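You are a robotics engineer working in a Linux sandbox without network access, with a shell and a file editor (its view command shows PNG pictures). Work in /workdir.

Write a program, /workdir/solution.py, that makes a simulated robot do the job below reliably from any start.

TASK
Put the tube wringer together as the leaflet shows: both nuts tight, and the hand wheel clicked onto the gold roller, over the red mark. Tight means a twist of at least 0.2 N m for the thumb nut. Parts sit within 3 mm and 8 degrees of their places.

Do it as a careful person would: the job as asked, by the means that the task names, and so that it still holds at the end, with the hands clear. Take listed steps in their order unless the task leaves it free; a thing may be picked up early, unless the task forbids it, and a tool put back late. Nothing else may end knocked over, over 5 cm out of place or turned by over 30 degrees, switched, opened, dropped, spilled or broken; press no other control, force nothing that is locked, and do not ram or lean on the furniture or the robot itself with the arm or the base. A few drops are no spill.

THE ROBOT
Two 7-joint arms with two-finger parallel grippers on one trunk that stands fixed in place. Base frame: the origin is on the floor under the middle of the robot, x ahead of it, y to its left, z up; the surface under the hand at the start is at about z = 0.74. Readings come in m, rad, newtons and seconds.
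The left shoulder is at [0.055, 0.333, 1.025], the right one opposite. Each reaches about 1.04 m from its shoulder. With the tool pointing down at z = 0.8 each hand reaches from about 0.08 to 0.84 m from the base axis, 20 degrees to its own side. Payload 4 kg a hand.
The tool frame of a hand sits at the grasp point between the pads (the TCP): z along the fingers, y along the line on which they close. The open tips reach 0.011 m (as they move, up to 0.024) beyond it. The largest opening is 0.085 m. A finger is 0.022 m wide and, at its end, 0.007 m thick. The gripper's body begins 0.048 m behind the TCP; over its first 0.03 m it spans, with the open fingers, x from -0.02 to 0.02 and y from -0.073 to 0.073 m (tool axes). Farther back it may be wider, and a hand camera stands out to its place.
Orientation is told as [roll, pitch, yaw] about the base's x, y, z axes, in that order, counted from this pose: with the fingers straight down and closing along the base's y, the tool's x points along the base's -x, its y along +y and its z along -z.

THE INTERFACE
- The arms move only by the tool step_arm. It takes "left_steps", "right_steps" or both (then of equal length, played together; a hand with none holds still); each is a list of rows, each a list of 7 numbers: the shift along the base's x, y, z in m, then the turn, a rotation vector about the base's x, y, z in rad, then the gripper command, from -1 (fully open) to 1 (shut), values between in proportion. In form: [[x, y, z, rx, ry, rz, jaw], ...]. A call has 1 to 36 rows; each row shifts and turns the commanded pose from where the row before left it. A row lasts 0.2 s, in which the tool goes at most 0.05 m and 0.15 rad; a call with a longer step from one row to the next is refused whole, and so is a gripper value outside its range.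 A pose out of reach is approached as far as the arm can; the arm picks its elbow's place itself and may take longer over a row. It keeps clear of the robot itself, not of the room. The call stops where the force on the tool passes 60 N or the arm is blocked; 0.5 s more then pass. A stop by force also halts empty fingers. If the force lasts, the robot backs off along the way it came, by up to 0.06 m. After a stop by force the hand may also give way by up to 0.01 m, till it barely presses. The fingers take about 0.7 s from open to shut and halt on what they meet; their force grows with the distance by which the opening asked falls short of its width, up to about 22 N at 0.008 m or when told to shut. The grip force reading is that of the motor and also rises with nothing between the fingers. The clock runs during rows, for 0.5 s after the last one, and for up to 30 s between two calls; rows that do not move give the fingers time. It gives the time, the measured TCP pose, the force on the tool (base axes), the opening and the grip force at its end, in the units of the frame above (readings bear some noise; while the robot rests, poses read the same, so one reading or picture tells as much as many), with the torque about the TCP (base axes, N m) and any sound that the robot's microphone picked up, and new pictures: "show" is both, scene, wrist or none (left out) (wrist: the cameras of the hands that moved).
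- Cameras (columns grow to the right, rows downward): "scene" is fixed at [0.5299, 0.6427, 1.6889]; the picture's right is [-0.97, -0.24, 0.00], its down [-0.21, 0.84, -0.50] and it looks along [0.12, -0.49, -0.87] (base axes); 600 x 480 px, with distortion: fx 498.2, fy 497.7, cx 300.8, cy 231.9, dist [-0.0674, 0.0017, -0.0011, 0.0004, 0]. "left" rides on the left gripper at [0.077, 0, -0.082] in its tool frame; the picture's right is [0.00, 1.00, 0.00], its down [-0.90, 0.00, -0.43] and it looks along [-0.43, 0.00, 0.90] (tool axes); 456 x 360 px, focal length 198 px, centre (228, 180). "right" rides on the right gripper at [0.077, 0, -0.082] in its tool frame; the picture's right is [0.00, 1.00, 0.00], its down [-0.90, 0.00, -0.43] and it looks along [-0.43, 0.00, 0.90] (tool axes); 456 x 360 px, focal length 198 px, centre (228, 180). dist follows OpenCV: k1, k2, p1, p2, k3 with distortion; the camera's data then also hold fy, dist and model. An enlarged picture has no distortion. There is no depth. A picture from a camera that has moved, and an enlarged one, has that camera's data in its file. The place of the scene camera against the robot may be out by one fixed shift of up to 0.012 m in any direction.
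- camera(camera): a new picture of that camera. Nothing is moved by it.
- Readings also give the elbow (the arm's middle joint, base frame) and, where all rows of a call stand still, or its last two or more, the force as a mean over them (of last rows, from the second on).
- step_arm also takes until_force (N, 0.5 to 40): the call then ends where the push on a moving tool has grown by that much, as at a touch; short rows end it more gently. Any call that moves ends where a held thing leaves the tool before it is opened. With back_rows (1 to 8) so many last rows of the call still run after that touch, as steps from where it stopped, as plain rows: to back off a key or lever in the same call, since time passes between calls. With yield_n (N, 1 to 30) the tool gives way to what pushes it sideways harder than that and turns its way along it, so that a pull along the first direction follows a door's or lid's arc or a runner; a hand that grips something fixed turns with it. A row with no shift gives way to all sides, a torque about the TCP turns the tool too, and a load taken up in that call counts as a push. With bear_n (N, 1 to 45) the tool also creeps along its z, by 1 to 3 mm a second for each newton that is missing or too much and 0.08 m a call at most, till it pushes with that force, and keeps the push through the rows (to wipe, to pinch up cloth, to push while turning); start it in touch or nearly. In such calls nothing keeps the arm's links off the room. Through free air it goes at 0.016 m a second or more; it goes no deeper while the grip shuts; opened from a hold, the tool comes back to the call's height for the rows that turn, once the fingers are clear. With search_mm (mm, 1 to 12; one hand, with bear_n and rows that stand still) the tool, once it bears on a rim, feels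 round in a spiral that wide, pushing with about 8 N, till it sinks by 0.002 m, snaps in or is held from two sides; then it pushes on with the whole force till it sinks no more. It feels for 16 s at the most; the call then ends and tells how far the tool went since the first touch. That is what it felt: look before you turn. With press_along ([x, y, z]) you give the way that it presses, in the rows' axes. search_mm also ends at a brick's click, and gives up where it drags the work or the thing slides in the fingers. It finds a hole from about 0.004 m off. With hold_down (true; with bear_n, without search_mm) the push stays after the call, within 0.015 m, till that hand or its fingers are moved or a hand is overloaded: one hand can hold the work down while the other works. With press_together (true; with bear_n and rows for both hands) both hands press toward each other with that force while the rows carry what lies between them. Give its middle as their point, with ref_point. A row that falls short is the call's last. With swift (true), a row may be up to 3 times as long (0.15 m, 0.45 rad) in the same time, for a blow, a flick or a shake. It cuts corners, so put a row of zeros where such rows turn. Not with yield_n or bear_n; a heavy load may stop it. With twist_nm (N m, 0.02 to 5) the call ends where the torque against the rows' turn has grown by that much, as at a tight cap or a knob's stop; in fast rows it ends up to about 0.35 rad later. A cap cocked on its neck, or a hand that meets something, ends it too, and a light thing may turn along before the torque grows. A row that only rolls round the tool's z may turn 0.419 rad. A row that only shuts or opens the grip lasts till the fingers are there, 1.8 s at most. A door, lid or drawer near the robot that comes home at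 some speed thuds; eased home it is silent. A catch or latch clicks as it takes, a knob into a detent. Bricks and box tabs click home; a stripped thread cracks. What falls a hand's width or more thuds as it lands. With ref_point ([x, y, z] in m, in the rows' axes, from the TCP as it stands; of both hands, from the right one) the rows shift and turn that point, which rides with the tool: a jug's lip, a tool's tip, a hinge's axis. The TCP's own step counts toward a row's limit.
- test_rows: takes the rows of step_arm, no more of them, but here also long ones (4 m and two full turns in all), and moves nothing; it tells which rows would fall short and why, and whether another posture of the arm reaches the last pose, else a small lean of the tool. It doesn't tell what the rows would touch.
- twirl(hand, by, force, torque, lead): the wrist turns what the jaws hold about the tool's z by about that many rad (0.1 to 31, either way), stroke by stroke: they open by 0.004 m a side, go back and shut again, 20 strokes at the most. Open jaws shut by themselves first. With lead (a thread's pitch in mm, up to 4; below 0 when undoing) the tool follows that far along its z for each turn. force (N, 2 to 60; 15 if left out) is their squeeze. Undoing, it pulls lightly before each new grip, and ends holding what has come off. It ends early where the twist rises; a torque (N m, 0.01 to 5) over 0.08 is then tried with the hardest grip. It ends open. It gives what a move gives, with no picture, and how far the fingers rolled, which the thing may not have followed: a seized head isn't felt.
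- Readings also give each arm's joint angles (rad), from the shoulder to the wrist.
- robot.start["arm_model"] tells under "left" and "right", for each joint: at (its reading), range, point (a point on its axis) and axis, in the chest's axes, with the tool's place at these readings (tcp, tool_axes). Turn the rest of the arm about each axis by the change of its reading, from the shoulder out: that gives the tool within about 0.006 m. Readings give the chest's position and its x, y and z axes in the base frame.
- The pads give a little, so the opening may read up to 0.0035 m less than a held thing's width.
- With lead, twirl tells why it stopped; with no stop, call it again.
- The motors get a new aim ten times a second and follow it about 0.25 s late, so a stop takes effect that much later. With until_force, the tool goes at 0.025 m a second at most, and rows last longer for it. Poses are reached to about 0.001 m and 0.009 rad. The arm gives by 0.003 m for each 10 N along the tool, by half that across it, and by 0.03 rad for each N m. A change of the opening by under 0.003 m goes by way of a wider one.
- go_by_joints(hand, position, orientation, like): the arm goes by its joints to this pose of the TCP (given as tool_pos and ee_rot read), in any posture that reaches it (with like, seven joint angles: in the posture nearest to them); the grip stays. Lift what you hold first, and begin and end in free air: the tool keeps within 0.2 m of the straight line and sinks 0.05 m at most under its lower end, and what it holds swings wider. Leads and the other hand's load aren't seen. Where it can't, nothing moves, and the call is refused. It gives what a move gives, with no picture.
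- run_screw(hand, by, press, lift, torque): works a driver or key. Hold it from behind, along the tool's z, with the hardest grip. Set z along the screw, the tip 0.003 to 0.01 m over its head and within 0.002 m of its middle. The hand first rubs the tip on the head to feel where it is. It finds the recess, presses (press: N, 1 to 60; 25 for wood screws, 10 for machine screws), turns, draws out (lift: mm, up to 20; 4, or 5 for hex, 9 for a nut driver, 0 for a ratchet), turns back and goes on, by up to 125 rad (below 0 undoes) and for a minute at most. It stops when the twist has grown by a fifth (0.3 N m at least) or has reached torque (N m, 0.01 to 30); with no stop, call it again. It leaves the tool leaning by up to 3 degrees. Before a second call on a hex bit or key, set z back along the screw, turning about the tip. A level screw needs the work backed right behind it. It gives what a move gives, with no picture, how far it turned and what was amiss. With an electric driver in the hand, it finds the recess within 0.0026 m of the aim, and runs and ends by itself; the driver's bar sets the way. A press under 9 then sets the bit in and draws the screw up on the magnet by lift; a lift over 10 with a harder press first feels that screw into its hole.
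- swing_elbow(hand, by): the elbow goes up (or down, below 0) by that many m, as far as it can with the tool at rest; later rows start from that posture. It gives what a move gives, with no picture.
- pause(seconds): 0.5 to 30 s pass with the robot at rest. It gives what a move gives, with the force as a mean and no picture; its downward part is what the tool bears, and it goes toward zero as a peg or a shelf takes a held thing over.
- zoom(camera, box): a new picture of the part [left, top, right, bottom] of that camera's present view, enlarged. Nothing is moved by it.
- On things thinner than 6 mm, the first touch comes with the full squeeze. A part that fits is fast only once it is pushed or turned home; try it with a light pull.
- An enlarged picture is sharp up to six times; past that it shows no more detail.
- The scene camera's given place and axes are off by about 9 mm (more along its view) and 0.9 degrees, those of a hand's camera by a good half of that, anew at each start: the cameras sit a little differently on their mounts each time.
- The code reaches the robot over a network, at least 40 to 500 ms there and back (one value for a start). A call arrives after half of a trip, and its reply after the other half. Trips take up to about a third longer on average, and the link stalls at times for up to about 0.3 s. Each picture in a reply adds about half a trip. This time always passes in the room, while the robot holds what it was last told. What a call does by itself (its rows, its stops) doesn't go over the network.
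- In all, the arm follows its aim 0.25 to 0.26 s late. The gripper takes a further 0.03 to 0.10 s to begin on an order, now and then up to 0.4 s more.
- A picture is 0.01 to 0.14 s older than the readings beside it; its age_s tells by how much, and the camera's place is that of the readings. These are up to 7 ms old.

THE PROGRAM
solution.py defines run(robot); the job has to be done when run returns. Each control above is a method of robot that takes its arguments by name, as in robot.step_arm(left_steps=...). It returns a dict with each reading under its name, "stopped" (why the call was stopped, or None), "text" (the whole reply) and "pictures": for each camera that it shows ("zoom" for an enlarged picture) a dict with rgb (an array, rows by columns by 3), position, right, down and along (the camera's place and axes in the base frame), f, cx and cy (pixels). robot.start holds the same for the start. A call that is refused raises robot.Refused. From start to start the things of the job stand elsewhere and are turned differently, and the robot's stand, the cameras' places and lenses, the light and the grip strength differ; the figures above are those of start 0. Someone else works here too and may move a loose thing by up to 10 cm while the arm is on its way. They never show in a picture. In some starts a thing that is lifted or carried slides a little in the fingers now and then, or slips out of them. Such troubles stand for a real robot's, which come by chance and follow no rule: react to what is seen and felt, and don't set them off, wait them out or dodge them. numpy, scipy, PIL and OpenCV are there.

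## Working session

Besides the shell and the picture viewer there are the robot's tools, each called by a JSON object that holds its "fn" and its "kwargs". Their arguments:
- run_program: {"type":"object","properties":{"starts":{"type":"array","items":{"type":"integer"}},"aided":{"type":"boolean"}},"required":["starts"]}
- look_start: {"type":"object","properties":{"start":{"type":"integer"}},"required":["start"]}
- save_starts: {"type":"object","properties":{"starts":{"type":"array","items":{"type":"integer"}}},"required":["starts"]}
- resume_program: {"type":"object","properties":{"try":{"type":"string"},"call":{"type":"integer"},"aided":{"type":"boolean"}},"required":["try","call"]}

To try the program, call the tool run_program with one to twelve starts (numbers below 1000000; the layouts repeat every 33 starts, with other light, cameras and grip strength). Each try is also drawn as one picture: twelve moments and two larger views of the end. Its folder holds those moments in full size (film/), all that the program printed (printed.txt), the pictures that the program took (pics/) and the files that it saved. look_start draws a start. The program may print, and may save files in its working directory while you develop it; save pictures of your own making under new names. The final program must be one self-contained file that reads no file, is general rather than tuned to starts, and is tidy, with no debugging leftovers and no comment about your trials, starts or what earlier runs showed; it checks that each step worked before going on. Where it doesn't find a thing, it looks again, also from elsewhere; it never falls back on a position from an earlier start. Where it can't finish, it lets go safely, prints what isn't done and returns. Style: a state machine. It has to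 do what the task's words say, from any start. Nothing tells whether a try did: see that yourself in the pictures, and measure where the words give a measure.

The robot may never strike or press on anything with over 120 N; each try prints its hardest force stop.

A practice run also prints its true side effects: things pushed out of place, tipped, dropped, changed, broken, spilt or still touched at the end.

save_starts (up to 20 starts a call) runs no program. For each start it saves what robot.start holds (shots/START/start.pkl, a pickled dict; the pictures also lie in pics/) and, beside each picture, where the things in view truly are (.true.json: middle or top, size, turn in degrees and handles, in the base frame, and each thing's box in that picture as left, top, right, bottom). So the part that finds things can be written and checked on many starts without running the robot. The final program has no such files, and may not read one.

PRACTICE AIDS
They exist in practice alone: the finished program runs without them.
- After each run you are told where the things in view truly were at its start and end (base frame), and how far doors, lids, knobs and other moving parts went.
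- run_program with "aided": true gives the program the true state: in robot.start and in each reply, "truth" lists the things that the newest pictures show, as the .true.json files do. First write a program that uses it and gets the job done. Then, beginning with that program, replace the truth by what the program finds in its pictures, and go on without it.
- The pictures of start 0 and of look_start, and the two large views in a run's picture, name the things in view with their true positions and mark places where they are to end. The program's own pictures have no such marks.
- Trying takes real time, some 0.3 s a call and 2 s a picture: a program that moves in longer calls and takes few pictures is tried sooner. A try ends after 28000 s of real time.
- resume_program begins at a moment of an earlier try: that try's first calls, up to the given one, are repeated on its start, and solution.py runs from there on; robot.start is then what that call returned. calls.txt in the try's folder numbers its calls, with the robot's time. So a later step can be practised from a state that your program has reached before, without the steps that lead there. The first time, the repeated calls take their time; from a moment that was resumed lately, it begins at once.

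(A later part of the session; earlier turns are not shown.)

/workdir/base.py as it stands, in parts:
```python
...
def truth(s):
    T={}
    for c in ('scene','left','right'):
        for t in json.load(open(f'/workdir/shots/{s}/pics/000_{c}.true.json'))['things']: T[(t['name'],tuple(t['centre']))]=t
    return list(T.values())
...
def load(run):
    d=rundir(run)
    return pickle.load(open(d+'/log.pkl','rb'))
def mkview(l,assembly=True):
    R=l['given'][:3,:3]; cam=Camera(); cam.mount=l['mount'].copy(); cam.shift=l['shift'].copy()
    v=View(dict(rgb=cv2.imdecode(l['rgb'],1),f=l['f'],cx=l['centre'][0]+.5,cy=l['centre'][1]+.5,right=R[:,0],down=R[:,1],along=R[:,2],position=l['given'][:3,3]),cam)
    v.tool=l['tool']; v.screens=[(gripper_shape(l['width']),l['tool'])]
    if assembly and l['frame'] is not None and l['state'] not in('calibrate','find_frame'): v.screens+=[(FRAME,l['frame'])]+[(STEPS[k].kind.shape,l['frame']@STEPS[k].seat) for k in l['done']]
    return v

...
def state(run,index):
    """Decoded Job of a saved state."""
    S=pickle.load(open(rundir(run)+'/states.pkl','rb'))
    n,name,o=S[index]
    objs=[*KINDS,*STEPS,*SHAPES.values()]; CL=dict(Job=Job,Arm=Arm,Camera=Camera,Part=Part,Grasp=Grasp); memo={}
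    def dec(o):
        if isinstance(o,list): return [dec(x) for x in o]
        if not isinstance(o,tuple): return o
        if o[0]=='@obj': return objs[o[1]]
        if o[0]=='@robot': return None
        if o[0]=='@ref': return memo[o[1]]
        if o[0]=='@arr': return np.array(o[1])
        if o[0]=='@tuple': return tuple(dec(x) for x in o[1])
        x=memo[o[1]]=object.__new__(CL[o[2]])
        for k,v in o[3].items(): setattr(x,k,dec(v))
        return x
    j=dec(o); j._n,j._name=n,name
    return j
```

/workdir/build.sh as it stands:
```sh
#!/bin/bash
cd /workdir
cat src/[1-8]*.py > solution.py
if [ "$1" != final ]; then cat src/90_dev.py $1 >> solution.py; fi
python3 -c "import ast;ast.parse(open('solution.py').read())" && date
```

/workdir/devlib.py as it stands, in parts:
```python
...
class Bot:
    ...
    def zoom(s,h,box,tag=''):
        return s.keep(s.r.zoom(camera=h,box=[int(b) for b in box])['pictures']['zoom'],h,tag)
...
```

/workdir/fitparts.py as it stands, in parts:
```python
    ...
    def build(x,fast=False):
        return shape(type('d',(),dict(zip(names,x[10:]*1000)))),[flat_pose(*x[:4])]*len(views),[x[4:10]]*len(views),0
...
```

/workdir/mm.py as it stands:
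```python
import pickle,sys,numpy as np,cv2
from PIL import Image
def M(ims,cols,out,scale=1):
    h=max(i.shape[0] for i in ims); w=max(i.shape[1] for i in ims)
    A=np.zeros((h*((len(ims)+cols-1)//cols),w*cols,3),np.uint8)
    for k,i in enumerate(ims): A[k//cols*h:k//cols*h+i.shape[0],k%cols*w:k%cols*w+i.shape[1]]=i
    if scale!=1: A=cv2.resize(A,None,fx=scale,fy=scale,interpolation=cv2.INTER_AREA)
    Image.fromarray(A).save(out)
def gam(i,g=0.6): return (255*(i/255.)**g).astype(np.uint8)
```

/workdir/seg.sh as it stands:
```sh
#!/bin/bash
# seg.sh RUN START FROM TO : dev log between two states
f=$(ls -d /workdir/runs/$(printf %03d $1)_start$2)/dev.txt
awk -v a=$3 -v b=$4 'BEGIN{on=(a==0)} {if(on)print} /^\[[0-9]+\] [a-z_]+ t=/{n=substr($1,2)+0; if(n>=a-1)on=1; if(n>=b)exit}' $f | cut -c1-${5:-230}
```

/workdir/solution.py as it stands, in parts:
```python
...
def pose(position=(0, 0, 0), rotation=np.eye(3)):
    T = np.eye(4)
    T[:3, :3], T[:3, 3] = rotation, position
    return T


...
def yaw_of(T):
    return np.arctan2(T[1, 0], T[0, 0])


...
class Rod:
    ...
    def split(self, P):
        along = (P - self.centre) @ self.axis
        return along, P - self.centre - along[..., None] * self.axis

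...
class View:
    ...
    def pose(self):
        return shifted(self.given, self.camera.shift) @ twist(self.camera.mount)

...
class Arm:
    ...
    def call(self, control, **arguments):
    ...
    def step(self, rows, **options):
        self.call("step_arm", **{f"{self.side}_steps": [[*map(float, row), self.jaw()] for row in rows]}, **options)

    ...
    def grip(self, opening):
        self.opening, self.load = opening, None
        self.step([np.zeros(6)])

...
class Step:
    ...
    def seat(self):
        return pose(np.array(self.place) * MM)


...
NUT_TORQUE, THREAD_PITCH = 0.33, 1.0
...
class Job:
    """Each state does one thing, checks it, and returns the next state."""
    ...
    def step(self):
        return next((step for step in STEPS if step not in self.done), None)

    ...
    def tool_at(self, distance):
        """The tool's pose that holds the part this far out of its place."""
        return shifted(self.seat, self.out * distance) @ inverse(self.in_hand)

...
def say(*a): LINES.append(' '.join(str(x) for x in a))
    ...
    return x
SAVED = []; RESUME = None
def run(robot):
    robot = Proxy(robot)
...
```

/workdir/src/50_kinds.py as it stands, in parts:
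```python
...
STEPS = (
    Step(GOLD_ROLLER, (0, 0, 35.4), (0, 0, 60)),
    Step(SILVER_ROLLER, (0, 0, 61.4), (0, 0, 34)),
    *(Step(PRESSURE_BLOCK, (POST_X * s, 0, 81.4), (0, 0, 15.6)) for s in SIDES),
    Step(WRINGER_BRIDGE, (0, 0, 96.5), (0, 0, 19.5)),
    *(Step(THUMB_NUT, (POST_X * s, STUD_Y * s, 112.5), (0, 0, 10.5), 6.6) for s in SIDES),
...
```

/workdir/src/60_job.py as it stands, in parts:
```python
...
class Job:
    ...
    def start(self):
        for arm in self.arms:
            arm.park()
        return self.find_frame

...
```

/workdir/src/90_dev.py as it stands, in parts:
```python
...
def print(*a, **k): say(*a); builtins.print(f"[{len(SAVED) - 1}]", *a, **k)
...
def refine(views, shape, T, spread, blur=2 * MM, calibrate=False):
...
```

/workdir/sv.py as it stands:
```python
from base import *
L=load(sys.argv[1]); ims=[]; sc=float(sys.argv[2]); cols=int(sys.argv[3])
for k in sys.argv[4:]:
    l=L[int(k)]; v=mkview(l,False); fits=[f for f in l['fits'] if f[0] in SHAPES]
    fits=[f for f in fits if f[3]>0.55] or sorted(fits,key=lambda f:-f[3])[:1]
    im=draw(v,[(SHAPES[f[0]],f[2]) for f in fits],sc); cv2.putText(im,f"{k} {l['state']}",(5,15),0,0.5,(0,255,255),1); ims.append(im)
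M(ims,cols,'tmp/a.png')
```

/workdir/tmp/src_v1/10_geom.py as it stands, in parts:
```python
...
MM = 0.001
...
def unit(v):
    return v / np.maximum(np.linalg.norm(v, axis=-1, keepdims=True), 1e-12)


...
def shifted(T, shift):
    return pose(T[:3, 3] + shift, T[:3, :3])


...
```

```bash
cd /workdir && python3 sv.py 10:7 1.4 3 49 50 47 57 58 75 && python3 -c "
from base import *
for i in (35,48,53,59): j=state('10:7',i); print(i,j._name,j._n)
print([ (t['name'],t['size']) for t in truth(7)])"
```

```text
35 pick 142
48 pick 184
53 pick 206
59 pick 230
[('gold roller', [0.026, 0.026, 0.144]), ('silver roller', [0.026, 0.026, 0.122]), ('pressure block', [0.014, 0.014, 0.03]), ('pressure block', [0.014, 0.014, 0.03]), ('wringer bridge', [0.128, 0.054, 0.025]), ('hand wheel', [0.042, 0.04, 0.022]), ('thumb nut', [0.026, 0.025, 0.014]), ('thumb nut', [0.026, 0.025, 0.014])]
```

View /workdir/tmp/a.png

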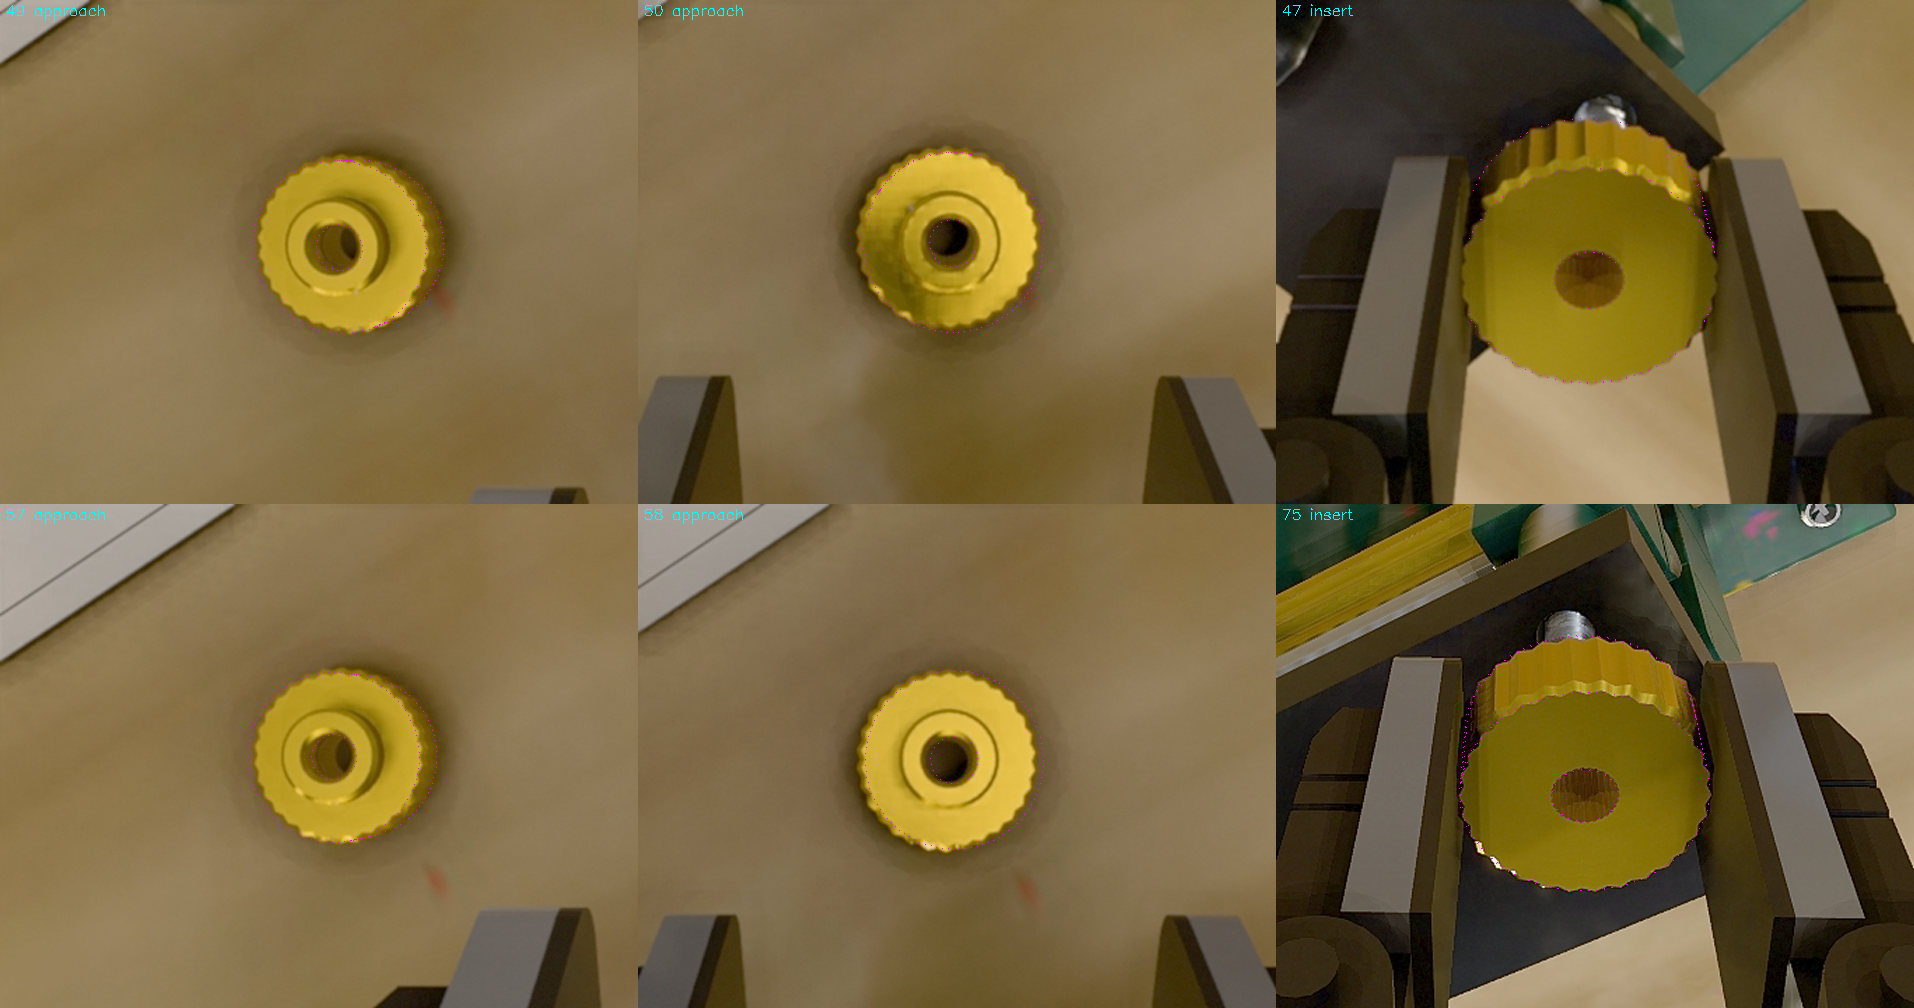

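```bash
cd /workdir && grep -h -B2 "Trouble: the arm fell" runs/010_start*/dev.txt | cut -c1-420 | head -20; for s in 2 3 5 8 10 12 13; do echo "== $s: $(grep -c '^\[.*approach' runs/010_start$s/dev.txt) approaches, $(grep -c '^\[.*set_down' runs/010_start$s/dev.txt) relays, $(grep '^Trouble' runs/010_start$s/dev.txt | tr '\n' ';')"; grep "fingers rolled" runs/010_start$s/dev.txt | sed 's/.*(\(.*\)) fingers rolled: /\1 /; s/stopped: the twist.*/TQ/' | awk -F, '{printf "%s %s; ", $3, $4}' | sed 's/| strokes://g'; echo; grep -h "snap" runs/010_start$s/dev.txt | cut -c1-150; done
```

```text
[83] recover t=1372 cpu=0.0 
[84] survey t=1376 cpu=0.0 hand wheel 0.83 (0.7638,-0.1748,0.7608,-102.0)
Trouble: the arm fell short
--
    feel [-0.98  0.46 26.87] -> [ 2.02 -1.34  5.17] F [0.5 0.  8.2]
[76] pick t=750 cpu=0.0 w 0.0248 q [ 0.04  1.1  -1.01  1.52  0.96  1.12  1.63]
Trouble: the arm fell short
--
[83] recover t=802 cpu=0.0 
[84] survey t=829 cpu=10.9 thumb nut 1.02 (0.7622,0.1663,0.7470,-0.0); hand wheel 0.77 (0.6358,-0.2414,0.7608,-112.2); thumb nut 0.56 (0.4272,-0.0197,0.7470,-0.0)
Trouble: the arm fell short
== 2: 8 approaches, 0 relays, 
0.8757 149.9 17.279  6; 0.8731 149.3 15.708  6; 0.8715 -110.2 6.126  8 | TQ; 0.8801 164.4 17.279  6; 0.8777 164.0 15.708  6; 0.8762 75.9 7.348  8 | TQ; 
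     > 845s F [-0.4 -0.4  1.1] T [-0.01, -0.01, 0.09] w 0.0412 (0.6162,-0.0549,0.7882,-89.5) heard: snap | stopped in row 12 (right hand): TOUCH
== 3: 8 approaches, 0 relays, 
0.8750 124.3 15.882  6; 0.8728 124.4 15.708  6; 0.8714 -122.0 10.612  7; 0.8711 -120.7 6.283  8; 0.8710 -124.5 6.353  8; 0.8714 -123.6 6.266  8; 0.8711 -103.6 6.981  8 | TQ; 0.8761 139.7 13.788  5; 0.8732 139.4 15.708  6; 0.8714 168.6 8.709  5 | stopped: it turns too hard; 0.8709 140.1 13.09  5; 0.8709 54.9 4.189  5 | TQ; 
     > 1148s F [-0.3 -0.8 -1.4] T [-0.09, -0.01, 0.06] w 0.0412 (0.5166,-0.1074,0.7875,90.0) heard: snap | stopped in row 13 (right hand): TOUCH
== 5: 8 approaches, 0 relays, 
0.8778 159.9 15.01  6; 0.8759 159.8 15.708  6; 0.8734 -42.6 8.29  7 | TQ; 0.8784 164.4 13.614  5; 0.8766 174.5 15.533  6; 0.8753 -129.5 9.111  5 | TQ; 
     > 779s F [-3.1 -5.9 -0.8] T [-0.08, 0.03, 0.11] w 0.0411 (0.6665,0.0414,0.7873,90.5) heard: snap
== 8: 8 approaches, 0 relays, 
0.8771 139.8 17.977  6; 0.8755 129.4 15.882  6; 0.8757 -93.0 4.625  4 | TQ; 0.8762 125.0 17.977  6; 0.8750 114.5 15.882  6; 0.8746 -112.2 4.573  4 | TQ; 
     > 733s F [-5.8 -5.6 -1. ] T [0.03, -0.09, 0.0] w 0.0413 (0.4308,-0.5808,0.7872,-134.4) heard: snap
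== 10: 8 approaches, 0 relays, 
0.8777 -155.5 17.628  6; 0.8762 -155.9 15.708  6; 0.8757 -49.3 5.201  4 | TQ; 0.8784 -170.2 15.01  6; 0.8759 -170.7 15.708  6; 0.8760 -28.7 8.919  7 | TQ; 
     > 721s F [-0.4 -1.3  0.2] T [0.0, 0.01, -0.04] w 0.0412 (0.5662,-0.1563,0.7877,-90.6) heard: snap | stopped in row 13 (right hand): TOUCH
== 12: 8 approaches, 0 relays, 
0.8787 144.5 16.581  6; 0.8771 153.9 15.533  6; 0.8772 -128.1 5.603  4 | TQ; 0.8746 159.3 15.533  6; 0.8721 159.1 15.708  6; 0.8714 -9.3 6.946  5 | TQ; 
     > 745s F [-0.1 -0.4 -1.7] T [-0.06, -0.01, 0.01] w 0.0413 (0.6161,-0.1075,0.7879,90.3) heard: snap | stopped in row 13 (right hand): TOUCH
== 13: 8 approaches, 0 relays, 
0.8777 -175.3 16.93  6; 0.8759 -175.4 15.708  6; 0.8747 -83.5 5.533  5 | TQ; 0.8770 175.1 15.01  6; 0.8747 175.0 15.708  6; 0.8742 -11.3 7.4  5 | TQ; 
     > 691s F [ 0.4 -1.1 -0.8] T [0.09, 0.01, 0.0] w 0.0406 (0.4153,-0.0067,0.7879,-90.1) heard: snap | stopped in row 13 (left hand): TOUCH
```

```bash
cd /workdir && for s in 2 8; do ./seg.sh 10 $s 0 200 200 | awk '/hand wheel (left|right) cost/{on=1} on' | grep -v view#; done; python3 - <<'E'
import pickle
s=pickle.load(open('/workdir/shots/0/start.pkl','rb'))
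import numpy as np
for side in ('left','right'):
    m=s['arm_model'][side]
    print(side,{k:np.round(v,3).tolist() for k,v in m.items()})
E
```

```text
[47] choose t=818 cpu=0.7 hand wheel right cost 1.13 lean 16 spot None
    spot#45 0.75 (0.7037,-0.1695,0.7688,-53.9); 0.41 (0.6914,-0.1518,0.7688,124.5); 0.20 (0.6707,-0.1829,0.7608,-144.7)
[48] approach t=826 cpu=2.7 
    feel [ 3.44 -6.61 26.37] -> [ 0.24  0.19 -0.03] F [-0.2 -0.1  0.1]
[49] pick t=836 cpu=0.0 w 0.0416 q [ 0.09  1.23 -0.17  0.57 -0.09  1.48 -1.07]
[50] carry_over t=839 cpu=0.1 w 0.0416 q [ 0.22  0.92 -0.13  1.33 -0.23  0.82 -1.71]
    fit#46 WHEEL s=0.57 (0.6140,-0.0786,0.7756,-89.9) d=[ 0.41 -0.02  0.56] [-0.   -0.19 -0.12] 
    fit#46 WHEEL s=0.57 (0.6140,-0.0788,0.7757,-90.0) d=[ 0.57 -0.03  0.7 ] [-0.   -0.32 -0.25] 
     > 845s F [-0.4 -0.4  1.1] T [-0.01, -0.01, 0.09] w 0.0412 (0.6162,-0.0549,0.7882,-89.5) heard: snap | stopped in row 12 (right hand): TOUCH
    feel [16.57  0.47  0.08] -> [-0.91  0.21  0.16] F [-0.4 -0.4  1.1]
[51] insert t=845 cpu=0.2 
    feel [-0.91  0.21  0.16] -> [-1.52  0.58  0.05] F [ -3.8 -16.7   4.4]
    feel [-1.52  0.58  0.05] -> [-1.61  0.55 -0.04] F [-1.3 -6.   1.8]
[52] click_on t=850 cpu=0.0 
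    fit#47 WHEEL s=0.62 (0.6164,-0.0535,0.7757,-89.5) d=[-0.55  0.45  0.26] [-0.    1.38  0.5 ] 
[53] release t=853 cpu=0.2 
[54] choose t=853 cpu=0.0 
[55] finish t=862 cpu=0.0 
[47] choose t=697 cpu=0.3 hand wheel right cost 0.62 lean 24 spot None
    spot#40 0.81 (0.4340,-0.7104,0.7688,-100.6); 0.38 (0.4332,-0.7193,0.7608,75.6); 0.36 (0.4377,-0.6888,0.7688,80.3)
[48] approach t=703 cpu=3.6 
    feel [ -1.37 -10.11  24.53] -> [-0.67  0.19 -0.57] F [-0.1 -0.6 -0.1]
[49] pick t=714 cpu=0.0 w 0.0413 q [-0.81  1.01  0.34  1.16 -0.56  1.4  -0.5 ]
[50] carry_over t=718 cpu=0.1 w 0.0413 q [-0.69  0.75  0.37  1.87 -0.91  0.89 -0.66]
    fit#41 WHEEL s=0.66 (0.4156,-0.5964,0.7774,-135.0) d=[-0.81  0.05  0.77] [ 0.    0.5  -0.39] 
    fit#41 WHEEL s=0.66 (0.4156,-0.5964,0.7775,-135.1) d=[-0.78  0.04  0.82] [ 0.    0.71 -0.41] 
     > 721s F [-1.2 -0.1 -0.4] T [0.02, 0.0, 0.0] w 0.0413 (0.4228,-0.5915,0.7865,-134.5) stopped in row 7 (right hand): TOUCH
    feel [17.34  0.12  0.24] -> [11.53  1.12 -0.96] F [-1.2 -0.1 -0.4]
    fit#42 WHEEL s=0.65 (0.4181,-0.5967,0.7738,-135.2) d=[ 0.08 -0.01  0.02] [ 0.    0.42 -0.17] 
    fit#42 WHEEL s=0.65 (0.4181,-0.5967,0.7738,-135.2) d=[ 0.12 -0.02  0.04] [ 0.    0.55 -0.17] 
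     > 733s F [-5.8 -5.6 -1. ] T [0.03, -0.09, 0.0] w 0.0413 (0.4308,-0.5808,0.7872,-134.4) heard: snap
    feel [16.2   1.04  0.32] -> [-1.47 -0.75 -0.29] F [-5.8 -5.6 -1. ]
[51] insert t=733 cpu=0.4 
     > 735s F [-0.9 -2.3 -0.7] T [-0.1, 0.14, -0.08] w 0.0413 (0.4309,-0.5807,0.7869,-134.8) stopped in row 7 (right hand): TOUCH
    feel [-1.47 -0.75 -0.29] -> [-1.54 -0.81 -0.61] F [-0.9 -2.3 -0.7]
     > 737s F [-0.1 -2.8  0.1] T [-0.06, 0.05, -0.1] w 0.0413 (0.4308,-0.5807,0.7869,-134.7) stopped in row 3 (right hand): TOUCH
    feel [-1.54 -0.81 -0.61] -> [-1.54 -0.88 -0.59] F [-0.1 -2.8  0.1]
[52] click_on t=737 cpu=0.0 
    fit#43 WHEEL s=0.65 (0.4331,-0.5789,0.7749,-134.6) d=[-0.83 -0.54 -0.45] [0.   1.84 0.26] 
[53] release t=740 cpu=0.2 
[54] choose t=740 cpu=0.0 
[55] finish t=747 cpu=0.0 Traceback (most recent call last):
  File "<stdin>", line 6, in <module>
    return _wrapfunc(a, 'round', decimals=decimals, out=out)
    return _wrapit(obj, method, *args, **kwds)
    result = getattr(arr, method)(*args, **kwds)
numpy._core._exceptions._UFuncOutputCastingError: Cannot cast ufunc 'multiply' output from dtype('float64') to dtype('bool') with casting rule 'same_kind'
```

```bash
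cd /workdir && cat > resume.sh <<'E'
#!/bin/bash
# resume.sh RUN:START INDEX [extra files]
cd /workdir; r=$1; i=$2; shift; shift
./build.sh "$*"
python3 - >> solution.py <<P
import pickle,glob,zlib,base64,sys
r,_,s='$r'.partition(':')
d=glob.glob('runs/%03d_start%s'%(int(r),s or '*'))[0]
s=pickle.load(open(d+'/states.pkl','rb'))[$i]
print('\nRESUME =',repr(base64.b64encode(zlib.compress(pickle.dumps(s))).decode()))
print(d.split('/')[1],'call',s[0],s[1],file=sys.stderr)
P
E
grep "tighten" runs/010_start3/dev.txt; cat > tmp/x1.py <<'E'

def tighten(self):
    arm = self.arm; arm.load = None
    def nut():
        r = self.robot.zoom(camera=arm.side, box=[190, 150, 266, 210])
        t = min((t for t in r['truth'] if 'thumb nut' in t['name']), key=lambda t: np.linalg.norm(np.array(t['centre']) - self.seat[:3, 3]))
        return t['centre'][2], t['yaw']
    def measure(sign, n, d):
        arm.grip(0)
        for k in range(n):
            arm.step([np.r_[0, 0, 0, arm.pose[:3, 2] * d * sign]] + [np.zeros(6)] * 2)
            say('   m', k, 'tq', self.robot.last[arm.side + '_wrist_torque'], 'yaw %.1f' % np.degrees(yaw_of(arm.pose)), 'w', arm.width, self.robot.last[arm.side + '_grasp_force'], nut() if k % 2 else '')
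        arm.grip(0.036)
    for k in range(8):
        arm.call("twirl", hand=arm.side, by=10, force=15, torque=0.25, lead=THREAD_PITCH)
        text = arm.text
        say('  nut', nut(), 'q7', arm.joints[6])
        goal = arm.pose.copy(); goal[:3, 3] = self.tool_at(0.001)[:3, 3]
        arm.opening = 0.038
        arm.step([np.r_[goal[:3, 3] - arm.pose[:3, 3], 0, 0, 0]])
        if 'torque asked' in text: break
    measure(1, 16, 0.04)
    say(nut())
    measure(-1, 16, 0.04)
    return None
Job.tighten = tighten
E
./resume.sh 10:3 37 tmp/x1.py; python3 - <<'E'
import pickle
s=pickle.load(open('/workdir/shots/0/start.pkl','rb'))
print(s['arm_model'])
E
```

```text
[38] tighten t=759 cpu=0.2 
[45] tighten t=1089 cpu=0.2 
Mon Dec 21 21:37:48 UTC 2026
{'left': {'at': [-1.0383, 0.64071, -1.786, 1.50727, 0.63565, 1.74899, 2.47296], 'range': [[-3.05433, 3.05433], [-2.19911, 2.19911], [-3.05433, 3.05433], [0.03491, 2.53073], [-3.05433, 3.05433], [-2.04204, 2.04204], [-3.05433, 3.05433]], 'point': [[0.06, 0.33, -0.1284], [0.0554, 0.3327, 0.0], [0.1137, 0.4443, 0.1687], [0.1739, 0.5491, 0.341], [0.3312, 0.4184, 0.3819], [0.4129, 0.3537, 0.4008], [0.4129, 0.3535, 0.2333]], 'axis': [[0.0, 0.0, -1.0], [-0.8616, 0.5076, 0.0], [0.3035, 0.515, 0.8017], [0.5816, 0.5663, -0.584], [0.7725, -0.6095, 0.1782], [0.6194, 0.7851, 0.0003], [0.001, -0.0004, -1.0]], 'slides': [False, False, False, False, False, False, False], 'tcp': [0.4131, 0.3535, 0.0913], 'tool_axes': [[-1.0, -0.0006, -0.001], [-0.0006, 1.0, -0.0004], [0.001, -0.0004, -1.0]]}, 'right': {'at': [-0.06021, 0.43494, 0.71384, 1.19101, -0.27978, 1.61111, -2.42705], 'range': [[-3.05433, 3.05433], [-2.19911, 2.19911], [-3.05433, 3.05433], [0.03491, 2.53073], [-3.05433, 3.05433], [-2.04204, 2.04204], [-3.05433, 3.05433]], 'point': [[0.06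, -0.33, -0.1284], [0.0597, -0.3354, 0.0], [0.1478, -0.3471, 0.1908], [0.2404, -0.3478, 0.3798], [0.4018, -0.4797, 0.3865], [0.4818, -0.5489, 0.3907], [0.4819, -0.5488, 0.2233]], 'axis': [[0.0, 0.0, 1.0], [0.0602, 0.9982, 0.0], [-0.4207, 0.0254, -0.9069], [0.6382, 0.7187, -0.2759], [-0.7548, 0.6547, -0.0404], [0.6552, 0.7554, 0.0], [0.0, 0.0001, 1.0]], 'slides': [False, False, False, False, False, False, False], 'tcp': [0.482, -0.5488, 0.0812], 'tool_axes': [[-1.0, 0.0, 0.0], [0.0, 1.0, -0.0001], [0.0, -0.0001, -1.0]]}}010_start3 call 146 insert
```

{"fn": "resume_program", "kwargs": {"try": "010_start3", "call": 146, "aided": true}}

```text
start 3: the program ran to its end; ended at 602 s after 95 calls; force stops 0; side effects: none; picture: runs/011_start3/film.png
truly, at the start (base frame, m): gold roller middle [0.399, -0.234, 0.761], turned 38.0 degrees; silver roller middle [0.464, -0.222, 0.761], turned 8.0 degrees; pressure block middle [0.4, 0.248, 0.755], turned -162.0 degrees; pressure block middle [0.325, 0.068, 0.755], turned 91.0 degrees; wringer bridge middle [0.545, 0.273, 0.752], turned 17.0 degrees; hand wheel middle [0.537, -0.222, 0.769], turned -180.0 degrees; thumb nut middle [0.616, 0.007, 0.747], turned 146.0 degrees; thumb nut middle [0.643, -0.075, 0.747], turned -51.0 degrees; roller rest middle [0.469, -0.222, 0.746], turned -90.0 degrees; tube wringer leaflet middle [0.805, 0.094, 0.873], turned -96.0 degrees
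truly, at the end (base frame, m): gold roller middle [0.516, -0.037, 0.775], turned 0.0 degrees; silver roller middle [0.517, -0.025, 0.801], turned 0.0 degrees; pressure block middle [0.516, 0.026, 0.821], turned -180.0 degrees; pressure block middle [0.516, -0.056, 0.826], turned -87.0 degrees; wringer bridge middle [0.545, 0.273, 0.752], turned 17.0 degrees; hand wheel middle [0.537, -0.222, 0.769], turned -180.0 degrees; thumb nut middle [0.497, 0.026, 0.853], turned -120.0 degrees; thumb nut middle [0.643, -0.075, 0.747], turned -51.0 degrees; roller rest middle [0.469, -0.222, 0.746], turned -90.0 degrees; tube wringer leaflet middle [0.805, 0.094, 0.873], turned -96.0 degrees; blue painting middle [0.426, -0.6, 0.748], turned -86.0 degrees; green painting middle [0.556, -0.6, 0.748], turned -93.0 degrees
[0] Trouble: the part left the fingers
```

```bash
cd /workdir && sed -n '140,152p' runs/010_start3/calls.txt; grep -n twirl runs/010_start3/calls.txt | head -3; grep "^\[3[4-8]\]" runs/010_start3/dev.txt; head -5 runs/011_start3/calls.txt; sed -n '144,150p' runs/011_start3/calls.txt;  cut -c1-200 runs/011_start3/dev.txt | head -120
```

```text
140 285.5 s zoom
141 286.9 s step_arm
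142 288.7 s step_arm
143 289.6 s step_arm
144 290.8 s step_arm
145 292.1 s step_arm
146 295.9 s step_arm
147 296.1 s zoom
148 297.2 s step_arm
149 298.1 s step_arm
150 299.0 s step_arm
151 299.8 s step_arm
152 300.7 s step_arm
154:154 365.2 s twirl
155:155 436.9 s twirl
156:156 511.6 s twirl
[34] approach t=285 cpu=0.4 
[35] pick t=292 cpu=0.0 w 0.0262 q [ 0.2   1.21 -0.91  0.98  0.87  1.29  1.15]
[36] carry_over t=296 cpu=0.2 w 0.0262 q [ 0.2   0.8  -0.76  1.41  0.57  1.16 -0.24]
[37] insert t=303 cpu=0.3 
[38] tighten t=759 cpu=0.2 
1 7.6 s go_by_joints
2 14.5 s go_by_joints
3 14.6 s camera
4 22.2 s step_arm
5 22.3 s zoom
144 291.4 s step_arm
145 292.5 s step_arm
146 296.3 s step_arm
147 296.5 s zoom
148 297.7 s step_arm
149 299.1 s step_arm
150 300.4 s step_arm
    view#0 true [([0.622, 0.003, 0.747], 146.0), ([0.643, -0.075, 0.747], -51.0)]
    fit#0 NUT s=0.16 (0.4943,0.0248,0.8632,135.9) d=[1.76 0.06 0.4 ] [-0.05 -0.02 -0.  ] 
    fit#0 NUT s=0.21 (0.4939,0.0257,0.8622,136.3) d=[ 2.65 -0.31 -0.64] [ -0.01 -23.07  -0.01] 
[0] insert t=298 cpu=0.3 
Trouble: the part left the fingers
[1] recover t=300 cpu=0.0 
[2] survey t=329 cpu=16.2 thumb nut 1.07 (0.6223,0.0038,0.7470,-0.0); thumb nut 1.03 (0.6441,-0.0744,0.7470,0.0); hand wheel 0.79 (0.5382,-0.2215,0.7688,-89.2)
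[3] choose t=329 cpu=0.7 thumb nut left cost 0.14 lean 0 spot None
    view#7 true [([0.622, 0.003, 0.747], 146.0), ([0.643, -0.075, 0.747], -51.0)]
    view#8 true [([0.622, 0.003, 0.747], 146.0), ([0.643, -0.075, 0.747], -51.0)]
    spot#8 0.93 (0.6221,0.0038,0.7470,-0.0)
[4] approach t=341 cpu=0.3 
    feel [ 0.42 -0.87 26.47] -> [ 1.12 -0.27  0.77] F [ 0.  -0.3  0.2]
[5] pick t=348 cpu=0.0 w 0.0259 q [ 0.22  1.23 -0.92  0.93  0.88  1.32  1.15]
[6] carry_over t=352 cpu=0.2 w 0.0259 q [ 0.22  0.79 -0.73  1.4   0.55  1.16 -0.48]
    view#9 true [([0.499, 0.025, 0.871], -125.0), ([0.643, -0.075, 0.747], -51.0)]
    fit#9 NUT s=0.71 (0.4993,0.0257,0.8700,149.6) d=[ 0.33 -0.09 -0.42] [-0.59  0.47  0.  ] 
    fit#9 NUT s=0.75 (0.4985,0.0261,0.8690,149.6) d=[ 1.16 -0.05 -1.44] [-0.64 -0.09  0.  ] 
     > 356s F [-1.  -0.4  0. ] T [0.02, -0.02, 0.03] w 0.0252 (0.4970,0.0262,0.8791,-29.9) stopped in row 7 (left hand): TOUCH
    feel [ 0.02  0.04 12.38] -> [-0.18 -1.06  6.08] F [-1.  -0.4  0. ]
[7] insert t=356 cpu=0.2 
     > 403s F [-0.2 -0.4  0.1] T [0.02, 0.0, 0.01] w 0.0395 (0.4971,0.0264,0.8761,-63.4) fingers rolled: 10.001 | strokes: 5
  nut (0.858, 17.0) q7 0.262
     > 450s F [0.3 0.4 0.1] T [0.0, 0.01, 0.01] w 0.0387 (0.4971,0.0266,0.8730,-96.2) fingers rolled: 10.001 | strokes: 5
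  nut (0.856, 157.0) q7 0.824
     > 498s F [ 0.2 -0.7 -0.7] T [-0.02, 0.01, 0.01] w 0.0374 (0.4971,0.0263,0.8717,-129.4) fingers rolled: 10.001 | strokes: 5
  nut (0.855, -57.0) q7 1.344
     > 549s F [-0.4  1.4 -0.3] T [0.0, 0.03, 0.0] w 0.038 (0.4967,0.0260,0.8716,-159.6) fingers rolled: 7.732 | strokes: 6 | stopped: the twist at the wrist rose to the torque asked for
  nut (0.853, -124.0) q7 1.81
   m 0 tq [-0.02, -0.01, 0.22] yaw -161.2 w 0.0249 22.8 
   m 1 tq [-0.04, 0.01, 0.28] yaw -163.3 w 0.0249 23.4 (0.853, -126.0)
   m 2 tq [-0.07, -0.01, 0.28] yaw -165.5 w 0.0254 23.1 
   m 3 tq [-0.04, 0.02, 0.19] yaw -168.3 w 0.0254 22.8 (0.853, -126.0)
   m 4 tq [0.04, 0.0, 0.21] yaw -170.5 w 0.0257 23.0 
   m 5 tq [-0.06, 0.03, 0.2] yaw -172.6 w 0.0257 23.1 (0.853, -126.0)
   m 6 tq [-0.01, 0.06, 0.15] yaw -175.3 w 0.0262 22.7 
   m 7 tq [-0.04, 0.03, 0.12] yaw -177.2 w 0.0262 23.3 (0.853, -126.0)
   m 8 tq [0.03, 0.0, 0.15] yaw -179.8 w 0.0262 23.2 
   m 9 tq [0.05, -0.07, 0.08] yaw 177.9 w 0.0262 22.5 (0.853, -126.0)
   m 10 tq [-0.01, -0.01, 0.09] yaw 175.4 w 0.0255 22.7 
   m 11 tq [0.05, 0.02, 0.06] yaw 173.3 w 0.0255 22.7 (0.853, -126.0)
   m 12 tq [0.1, -0.03, 0.01] yaw 171.1 w 0.0255 23.1 
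   m 13 tq [0.06, 0.04, 0.03] yaw 168.5 w 0.0254 22.5 (0.853, -125.0)
   m 14 tq [0.16, -0.03, -0.04] yaw 166.4 w 0.0254 22.3 
   m 15 tq [0.13, -0.06, 0.04] yaw 164.1 w 0.0248 22.8 (0.853, -125.0)
(0.853, -125.0)
   m 0 tq [0.08, -0.06, -0.25] yaw 165.6 w 0.0245 22.4 
   m 1 tq [0.1, -0.04, -0.27] yaw 168.1 w 0.0248 22.4 (0.853, -124.0)
   m 2 tq [0.0, -0.03, -0.28] yaw 170.3 w 0.0248 23.0 
   m 3 tq [0.07, -0.05, -0.2] yaw 172.5 w 0.0248 22.4 (0.853, -120.0)
   m 4 tq [0.07, -0.03, -0.16] yaw 175.1 w 0.0257 22.4 
   m 5 tq [0.04, 0.0, -0.16] yaw 177.2 w 0.0257 22.7 (0.853, -120.0)
   m 6 tq [0.09, -0.02, -0.18] yaw 179.5 w 0.0257 23.1 
   m 7 tq [0.07, -0.01, -0.15] yaw -178.3 w 0.0258 22.9 (0.853, -120.0)
   m 8 tq [0.04, 0.06, -0.08] yaw -175.6 w 0.0258 23.3 
   m 9 tq [0.11, 0.01, -0.03] yaw -173.2 w 0.0258 23.0 (0.853, -120.0)
   m 10 tq [0.06, 0.01, -0.1] yaw -170.9 w 0.0258 23.1 
   m 11 tq [0.06, 0.04, -0.04] yaw -168.6 w 0.0253 23.1 (0.853, -120.0)
   m 12 tq [0.05, 0.01, -0.02] yaw -166.6 w 0.0253 23.5 
   m 13 tq [0.02, -0.01, -0.01] yaw -163.8 w 0.0253 22.3 (0.853, -120.0)
   m 14 tq [0.02, 0.02, 0.02] yaw -161.8 w 0.025 23.2 
   m 15 tq [0.03, 0.01, -0.03] yaw -159.6 w 0.0249 22.4 (0.853, -120.0)
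```

```bash
cd /workdir && cat > t12.py <<'E'
from base import *
for s in (0,2,3,5,7,8,10,12,13,16):
    L=load(f'10:{s}')
    for k,l in enumerate(L):
        if l['state']!='release': continue
        v=mkview(l); name,T,T2,sup=l['fits'][0]; step=[x for i,x in enumerate(STEPS) if i not in l['done']][0]; kind=step.kind
        out=unit(l['frame'][:3,:3]@step.travel); o=np.abs(T[:3,:3].T@out)
        row=[]
        for d in (0,3,6,9,12,16):
            spread=np.r_[0.7*MM+o*0.8*MM,0.03*(1-kind.spin)]
            P,su=refine([v],kind.shape,shifted(T,out*d*MM),spread,1*MM)
            row.append(f"{su:.2f}@{(P-T)[:3,3]@out*1000:5.1f}")
        print(s,k,f"{name:7}",' '.join(row))
E
python3 t12.py | sort -k3,3 -s
```

```text
0 27 BLOCK   0.74@ -1.7 0.71@ -0.8 0.43@  3.4 0.43@  7.0 0.41@ 14.1 0.45@ 17.5
0 32 BLOCK   0.84@ -0.8 0.79@  1.0 0.74@  2.9 0.68@  7.3 0.56@ 11.2 0.67@ 17.9
2 27 BLOCK   0.73@ -0.5 0.73@  0.0 0.43@  7.3 0.45@  8.0 0.33@ 12.5 0.45@ 16.7
2 31 BLOCK   0.59@  0.6 0.62@  2.2 0.63@  3.8 0.41@  9.4 0.42@ 11.0 0.45@ 15.3
3 23 BLOCK   0.78@ -0.9 0.78@  0.1 0.55@  5.2 0.61@  9.6 0.62@ 10.5 0.64@ 17.0
3 28 BLOCK   0.79@ -1.6 0.76@ -0.8 0.52@  3.6 0.51@  8.1 0.52@ 10.8 0.49@ 15.7
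5 22 BLOCK   0.64@ -0.2 0.62@  0.6 0.58@  1.6 0.37@  7.4 0.38@ 11.9 0.39@ 15.8
5 26 BLOCK   0.53@  0.7 0.50@  2.4 0.51@  4.1 0.41@  9.9 0.39@ 11.9 0.51@ 16.8
7 23 BLOCK   0.73@ -0.6 0.44@  3.1 0.44@  6.7 0.42@  8.1 0.40@ 10.8 0.52@ 16.4
7 28 BLOCK   0.80@ -0.7 0.80@ -0.1 0.52@  2.9 0.47@ 10.7 0.50@ 12.7 0.49@ 18.2
8 22 BLOCK   0.83@ -1.3 0.80@ -0.2 0.58@  3.3 0.56@  5.1 0.57@ 10.8 0.53@ 16.7
8 26 BLOCK   0.80@ -1.2 0.77@ -0.2 0.53@  4.2 0.59@  8.5 0.64@ 11.3 0.51@ 15.3
10 23 BLOCK   0.77@ -0.3 0.77@  0.7 0.74@  1.7 0.68@  2.7 0.54@ 11.1 0.59@ 17.2
10 28 BLOCK   0.61@  1.0 0.64@  2.6 0.65@  4.1 0.59@  6.5 0.60@  9.5 0.45@ 16.6
12 23 BLOCK   0.59@  0.3 0.59@  2.2 0.58@  3.9 0.49@  7.2 0.38@ 10.9 0.46@ 16.5
12 31 BLOCK   0.73@  0.3 0.73@  1.9 0.70@  3.9 0.56@ 10.2 0.61@ 11.9 0.63@ 16.4
13 22 BLOCK   0.76@ -0.8 0.52@  1.8 0.49@  4.5 0.45@  8.6 0.44@ 11.1 0.59@ 17.5
13 27 BLOCK   0.78@ -1.5 0.76@ -0.6 0.51@  3.4 0.48@  4.5 0.47@ 11.9 0.39@ 18.2
16 22 BLOCK   0.82@ -1.3 0.77@ -0.4 0.71@  0.5 0.52@ 11.1 0.56@ 12.7 0.59@ 15.9
0 36 BRIDGE  0.73@  1.0 0.73@  1.2 0.73@  1.4 0.60@  6.5 0.60@  7.3 0.42@ 15.3
2 35 BRIDGE  0.69@  0.2 0.70@  0.4 0.70@  0.6 0.52@ 10.0 0.53@ 10.5 0.47@ 17.1
3 32 BRIDGE  0.77@  0.6 0.76@  0.8 0.76@  0.9 0.64@  5.5 0.62@  6.5 0.46@ 13.3
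5 30 BRIDGE  0.87@  1.1 0.87@  1.2 0.87@  1.2 0.87@  1.3 0.86@  1.4 0.33@ 10.6
7 32 BRIDGE  0.76@  3.2 0.78@  3.6 0.73@  7.6 0.74@  7.9 0.73@  8.0 0.53@ 15.3
8 30 BRIDGE  0.81@  1.0 0.82@  1.2 0.81@  1.4 0.73@  2.8 0.72@  3.1 0.35@ 13.7
10 32 BRIDGE  0.67@  0.8 0.67@  1.0 0.67@  1.2 0.54@  9.6 0.54@ 10.1 0.47@ 17.9
12 35 BRIDGE  0.79@  0.6 0.78@  0.8 0.78@  0.9 0.77@  1.0 0.59@  8.9 0.42@ 15.4
13 31 BRIDGE  0.70@  0.8 0.69@  1.0 0.69@  1.2 0.60@  2.7 0.59@  3.0 0.31@ 17.1
0 14 GOLD    0.67@ -0.1 0.70@  0.7 0.70@  5.4 0.69@  6.5 0.61@  8.3 0.47@ 11.7
2 18 GOLD    0.62@  1.1 0.63@  1.7 0.55@  5.5 0.54@  7.1 0.47@  8.7 0.34@ 11.5
3 14 GOLD    0.74@ -0.2 0.70@  3.9 0.70@  5.0 0.69@  6.1 0.50@  7.6 0.42@ 11.1
5 14 GOLD    0.70@  0.5 0.69@  3.5 0.70@  4.2 0.66@  6.6 0.46@  9.9 0.34@ 13.3
7 14 GOLD    0.71@  0.2 0.72@  1.1 0.64@  4.0 0.55@  6.8 0.52@  7.6 0.35@ 11.0
8 14 GOLD    0.75@ -0.6 0.71@  3.0 0.71@  4.3 0.67@  5.4 0.59@  7.4 0.52@ 11.8
10 14 GOLD    0.67@ -0.1 0.69@  1.1 0.75@  6.5 0.74@  7.2 0.68@  8.7 0.62@ 10.5
12 14 GOLD    0.66@  0.8 0.67@  1.7 0.59@  4.5 0.53@  7.3 0.48@  8.3 0.38@ 10.4
13 14 GOLD    0.70@  0.3 0.70@  0.9 0.68@  4.6 0.67@  5.4 0.53@ 10.2 0.49@ 11.2
16 14 GOLD    0.66@  0.5 0.66@  1.6 0.61@  3.7 0.53@  5.8 0.43@  8.0 0.39@ 16.9
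0 40 NUT     0.71@ -0.1 0.71@  0.5 0.70@  1.1 0.31@  7.5 0.28@ 10.3 0.12@ 15.0
2 39 NUT     0.67@  1.5 0.66@  2.0 0.66@  2.7 0.29@  9.5 0.30@ 10.9 0.27@ 14.3
2 43 NUT     0.75@  0.9 0.74@  1.4 0.73@  2.0 0.30@  9.3 0.30@ 11.6 0.28@ 13.7
3 36 NUT     0.70@  1.1 0.70@  1.6 0.68@  2.2 0.31@  9.6 0.30@ 11.5 0.29@ 12.9
3 40 NUT     0.74@  0.3 0.73@  0.9 0.70@  1.7 0.38@  9.4 0.38@ 10.0 0.34@ 13.1
5 35 NUT     0.70@  0.4 0.69@  0.9 0.66@  1.5 0.34@  9.5 0.35@ 11.0 0.29@ 13.2
5 39 NUT     0.64@  0.8 0.63@  1.6 0.62@  2.1 0.27@  9.2 0.26@ 10.4 0.21@ 13.5
7 48 NUT     0.66@  1.6 0.66@  2.1 0.63@  3.0 0.66@  4.9 0.30@ 10.5 0.25@ 13.7
7 77 NUT     0.72@  0.1 0.70@  0.7 0.67@  1.2 0.30@  8.3 0.28@ 10.2 0.27@ 13.2
8 34 NUT     0.77@  0.3 0.76@  0.8 0.74@  1.2 0.33@  8.7 0.33@ 10.4 0.29@ 13.5
8 38 NUT     0.78@  0.2 0.77@  0.6 0.75@  1.1 0.48@  6.2 0.34@  9.4 0.34@ 13.0
10 36 NUT     0.71@  1.0 0.70@  1.6 0.69@  2.2 0.30@  9.5 0.31@ 11.2 0.24@ 14.1
10 40 NUT     0.69@  0.6 0.68@  1.5 0.67@  2.3 0.66@  3.1 0.27@ 10.3 0.26@ 14.0
12 39 NUT     0.64@  1.4 0.60@  2.5 0.60@  3.5 0.27@ 10.3 0.27@ 11.7 0.30@ 13.4
12 43 NUT     0.71@  0.5 0.71@  0.9 0.60@  2.4 0.33@  7.7 0.31@  9.7 0.28@ 13.6
13 35 NUT     0.65@  1.1 0.64@  1.7 0.63@  2.2 0.31@  9.8 0.30@ 10.9 0.26@ 14.1
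13 39 NUT     0.71@  0.8 0.69@  1.6 0.69@  2.1 0.67@  2.6 0.31@ 11.5 0.30@ 14.3
0 22 SILVER  0.69@  0.4 0.72@  1.0 0.63@  4.4 0.49@  8.6 0.32@ 11.3 0.31@ 16.1
2 22 SILVER  0.66@  1.9 0.72@  3.1 0.64@  5.8 0.62@  6.4 0.56@  6.9 0.40@ 12.9
3 18 SILVER  0.77@  0.9 0.79@  1.6 0.71@  4.8 0.63@  5.4 0.54@  7.5 0.42@ 14.5
5 18 SILVER  0.72@  2.5 0.74@  3.0 0.75@  3.4 0.58@  6.7 0.54@  7.4 0.36@ 14.5
7 18 SILVER  0.71@  0.4 0.72@  0.8 0.57@  4.4 0.51@  5.5 0.45@  7.4 0.39@ 13.1
8 18 SILVER  0.80@  1.0 0.83@  1.5 0.69@  3.7 0.65@  5.3 0.52@  7.3 0.43@ 13.2
10 18 SILVER  0.70@  1.0 0.72@  1.7 0.67@  4.9 0.64@  6.2 0.57@  8.0 0.48@  9.2
12 18 SILVER  0.70@  0.8 0.76@  2.4 0.64@  5.3 0.61@  6.2 0.55@  6.8 0.44@ 10.2
13 18 SILVER  0.69@  1.1 0.72@  1.8 0.68@  4.0 0.57@  6.5 0.48@  8.5 0.39@ 13.7
16 18 SILVER  0.57@  1.1 0.61@  2.5 0.64@  6.3 0.63@  7.0 0.47@  9.1 0.38@ 10.7
2 47 WHEEL   0.63@ -0.6 0.62@ -0.5 0.22@  5.2 0.19@  7.9 0.22@ 14.2 0.24@ 16.6
3 48 WHEEL   0.69@  1.6 0.67@  1.6 0.27@  4.9 0.21@  8.0 0.11@ 10.6 0.18@ 17.0
5 47 WHEEL   0.74@  0.9 0.74@  0.9 0.26@  6.1 0.18@  7.5 0.11@ 11.9 0.34@ 18.1
7 81 WHEEL   0.73@  2.0 0.73@  2.1 0.31@  4.7 0.22@  7.4 0.12@ 11.4 0.14@ 17.5
8 43 WHEEL   0.65@ -0.8 0.65@ -0.7 0.51@  1.9 0.33@  6.3 0.27@ 12.1 0.30@ 16.9
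10 44 WHEEL   0.59@  1.3 0.58@  1.5 0.58@  1.6 0.27@  8.6 0.25@ 13.8 0.23@ 16.9
12 47 WHEEL   0.77@  1.6 0.78@  1.6 0.26@  6.1 0.25@  6.5 0.13@ 11.6 0.14@ 17.0
13 43 WHEEL   0.64@  1.2 0.64@  1.3 0.63@  1.5 0.30@  7.8 0.25@ 11.1 0.26@ 17.8
```

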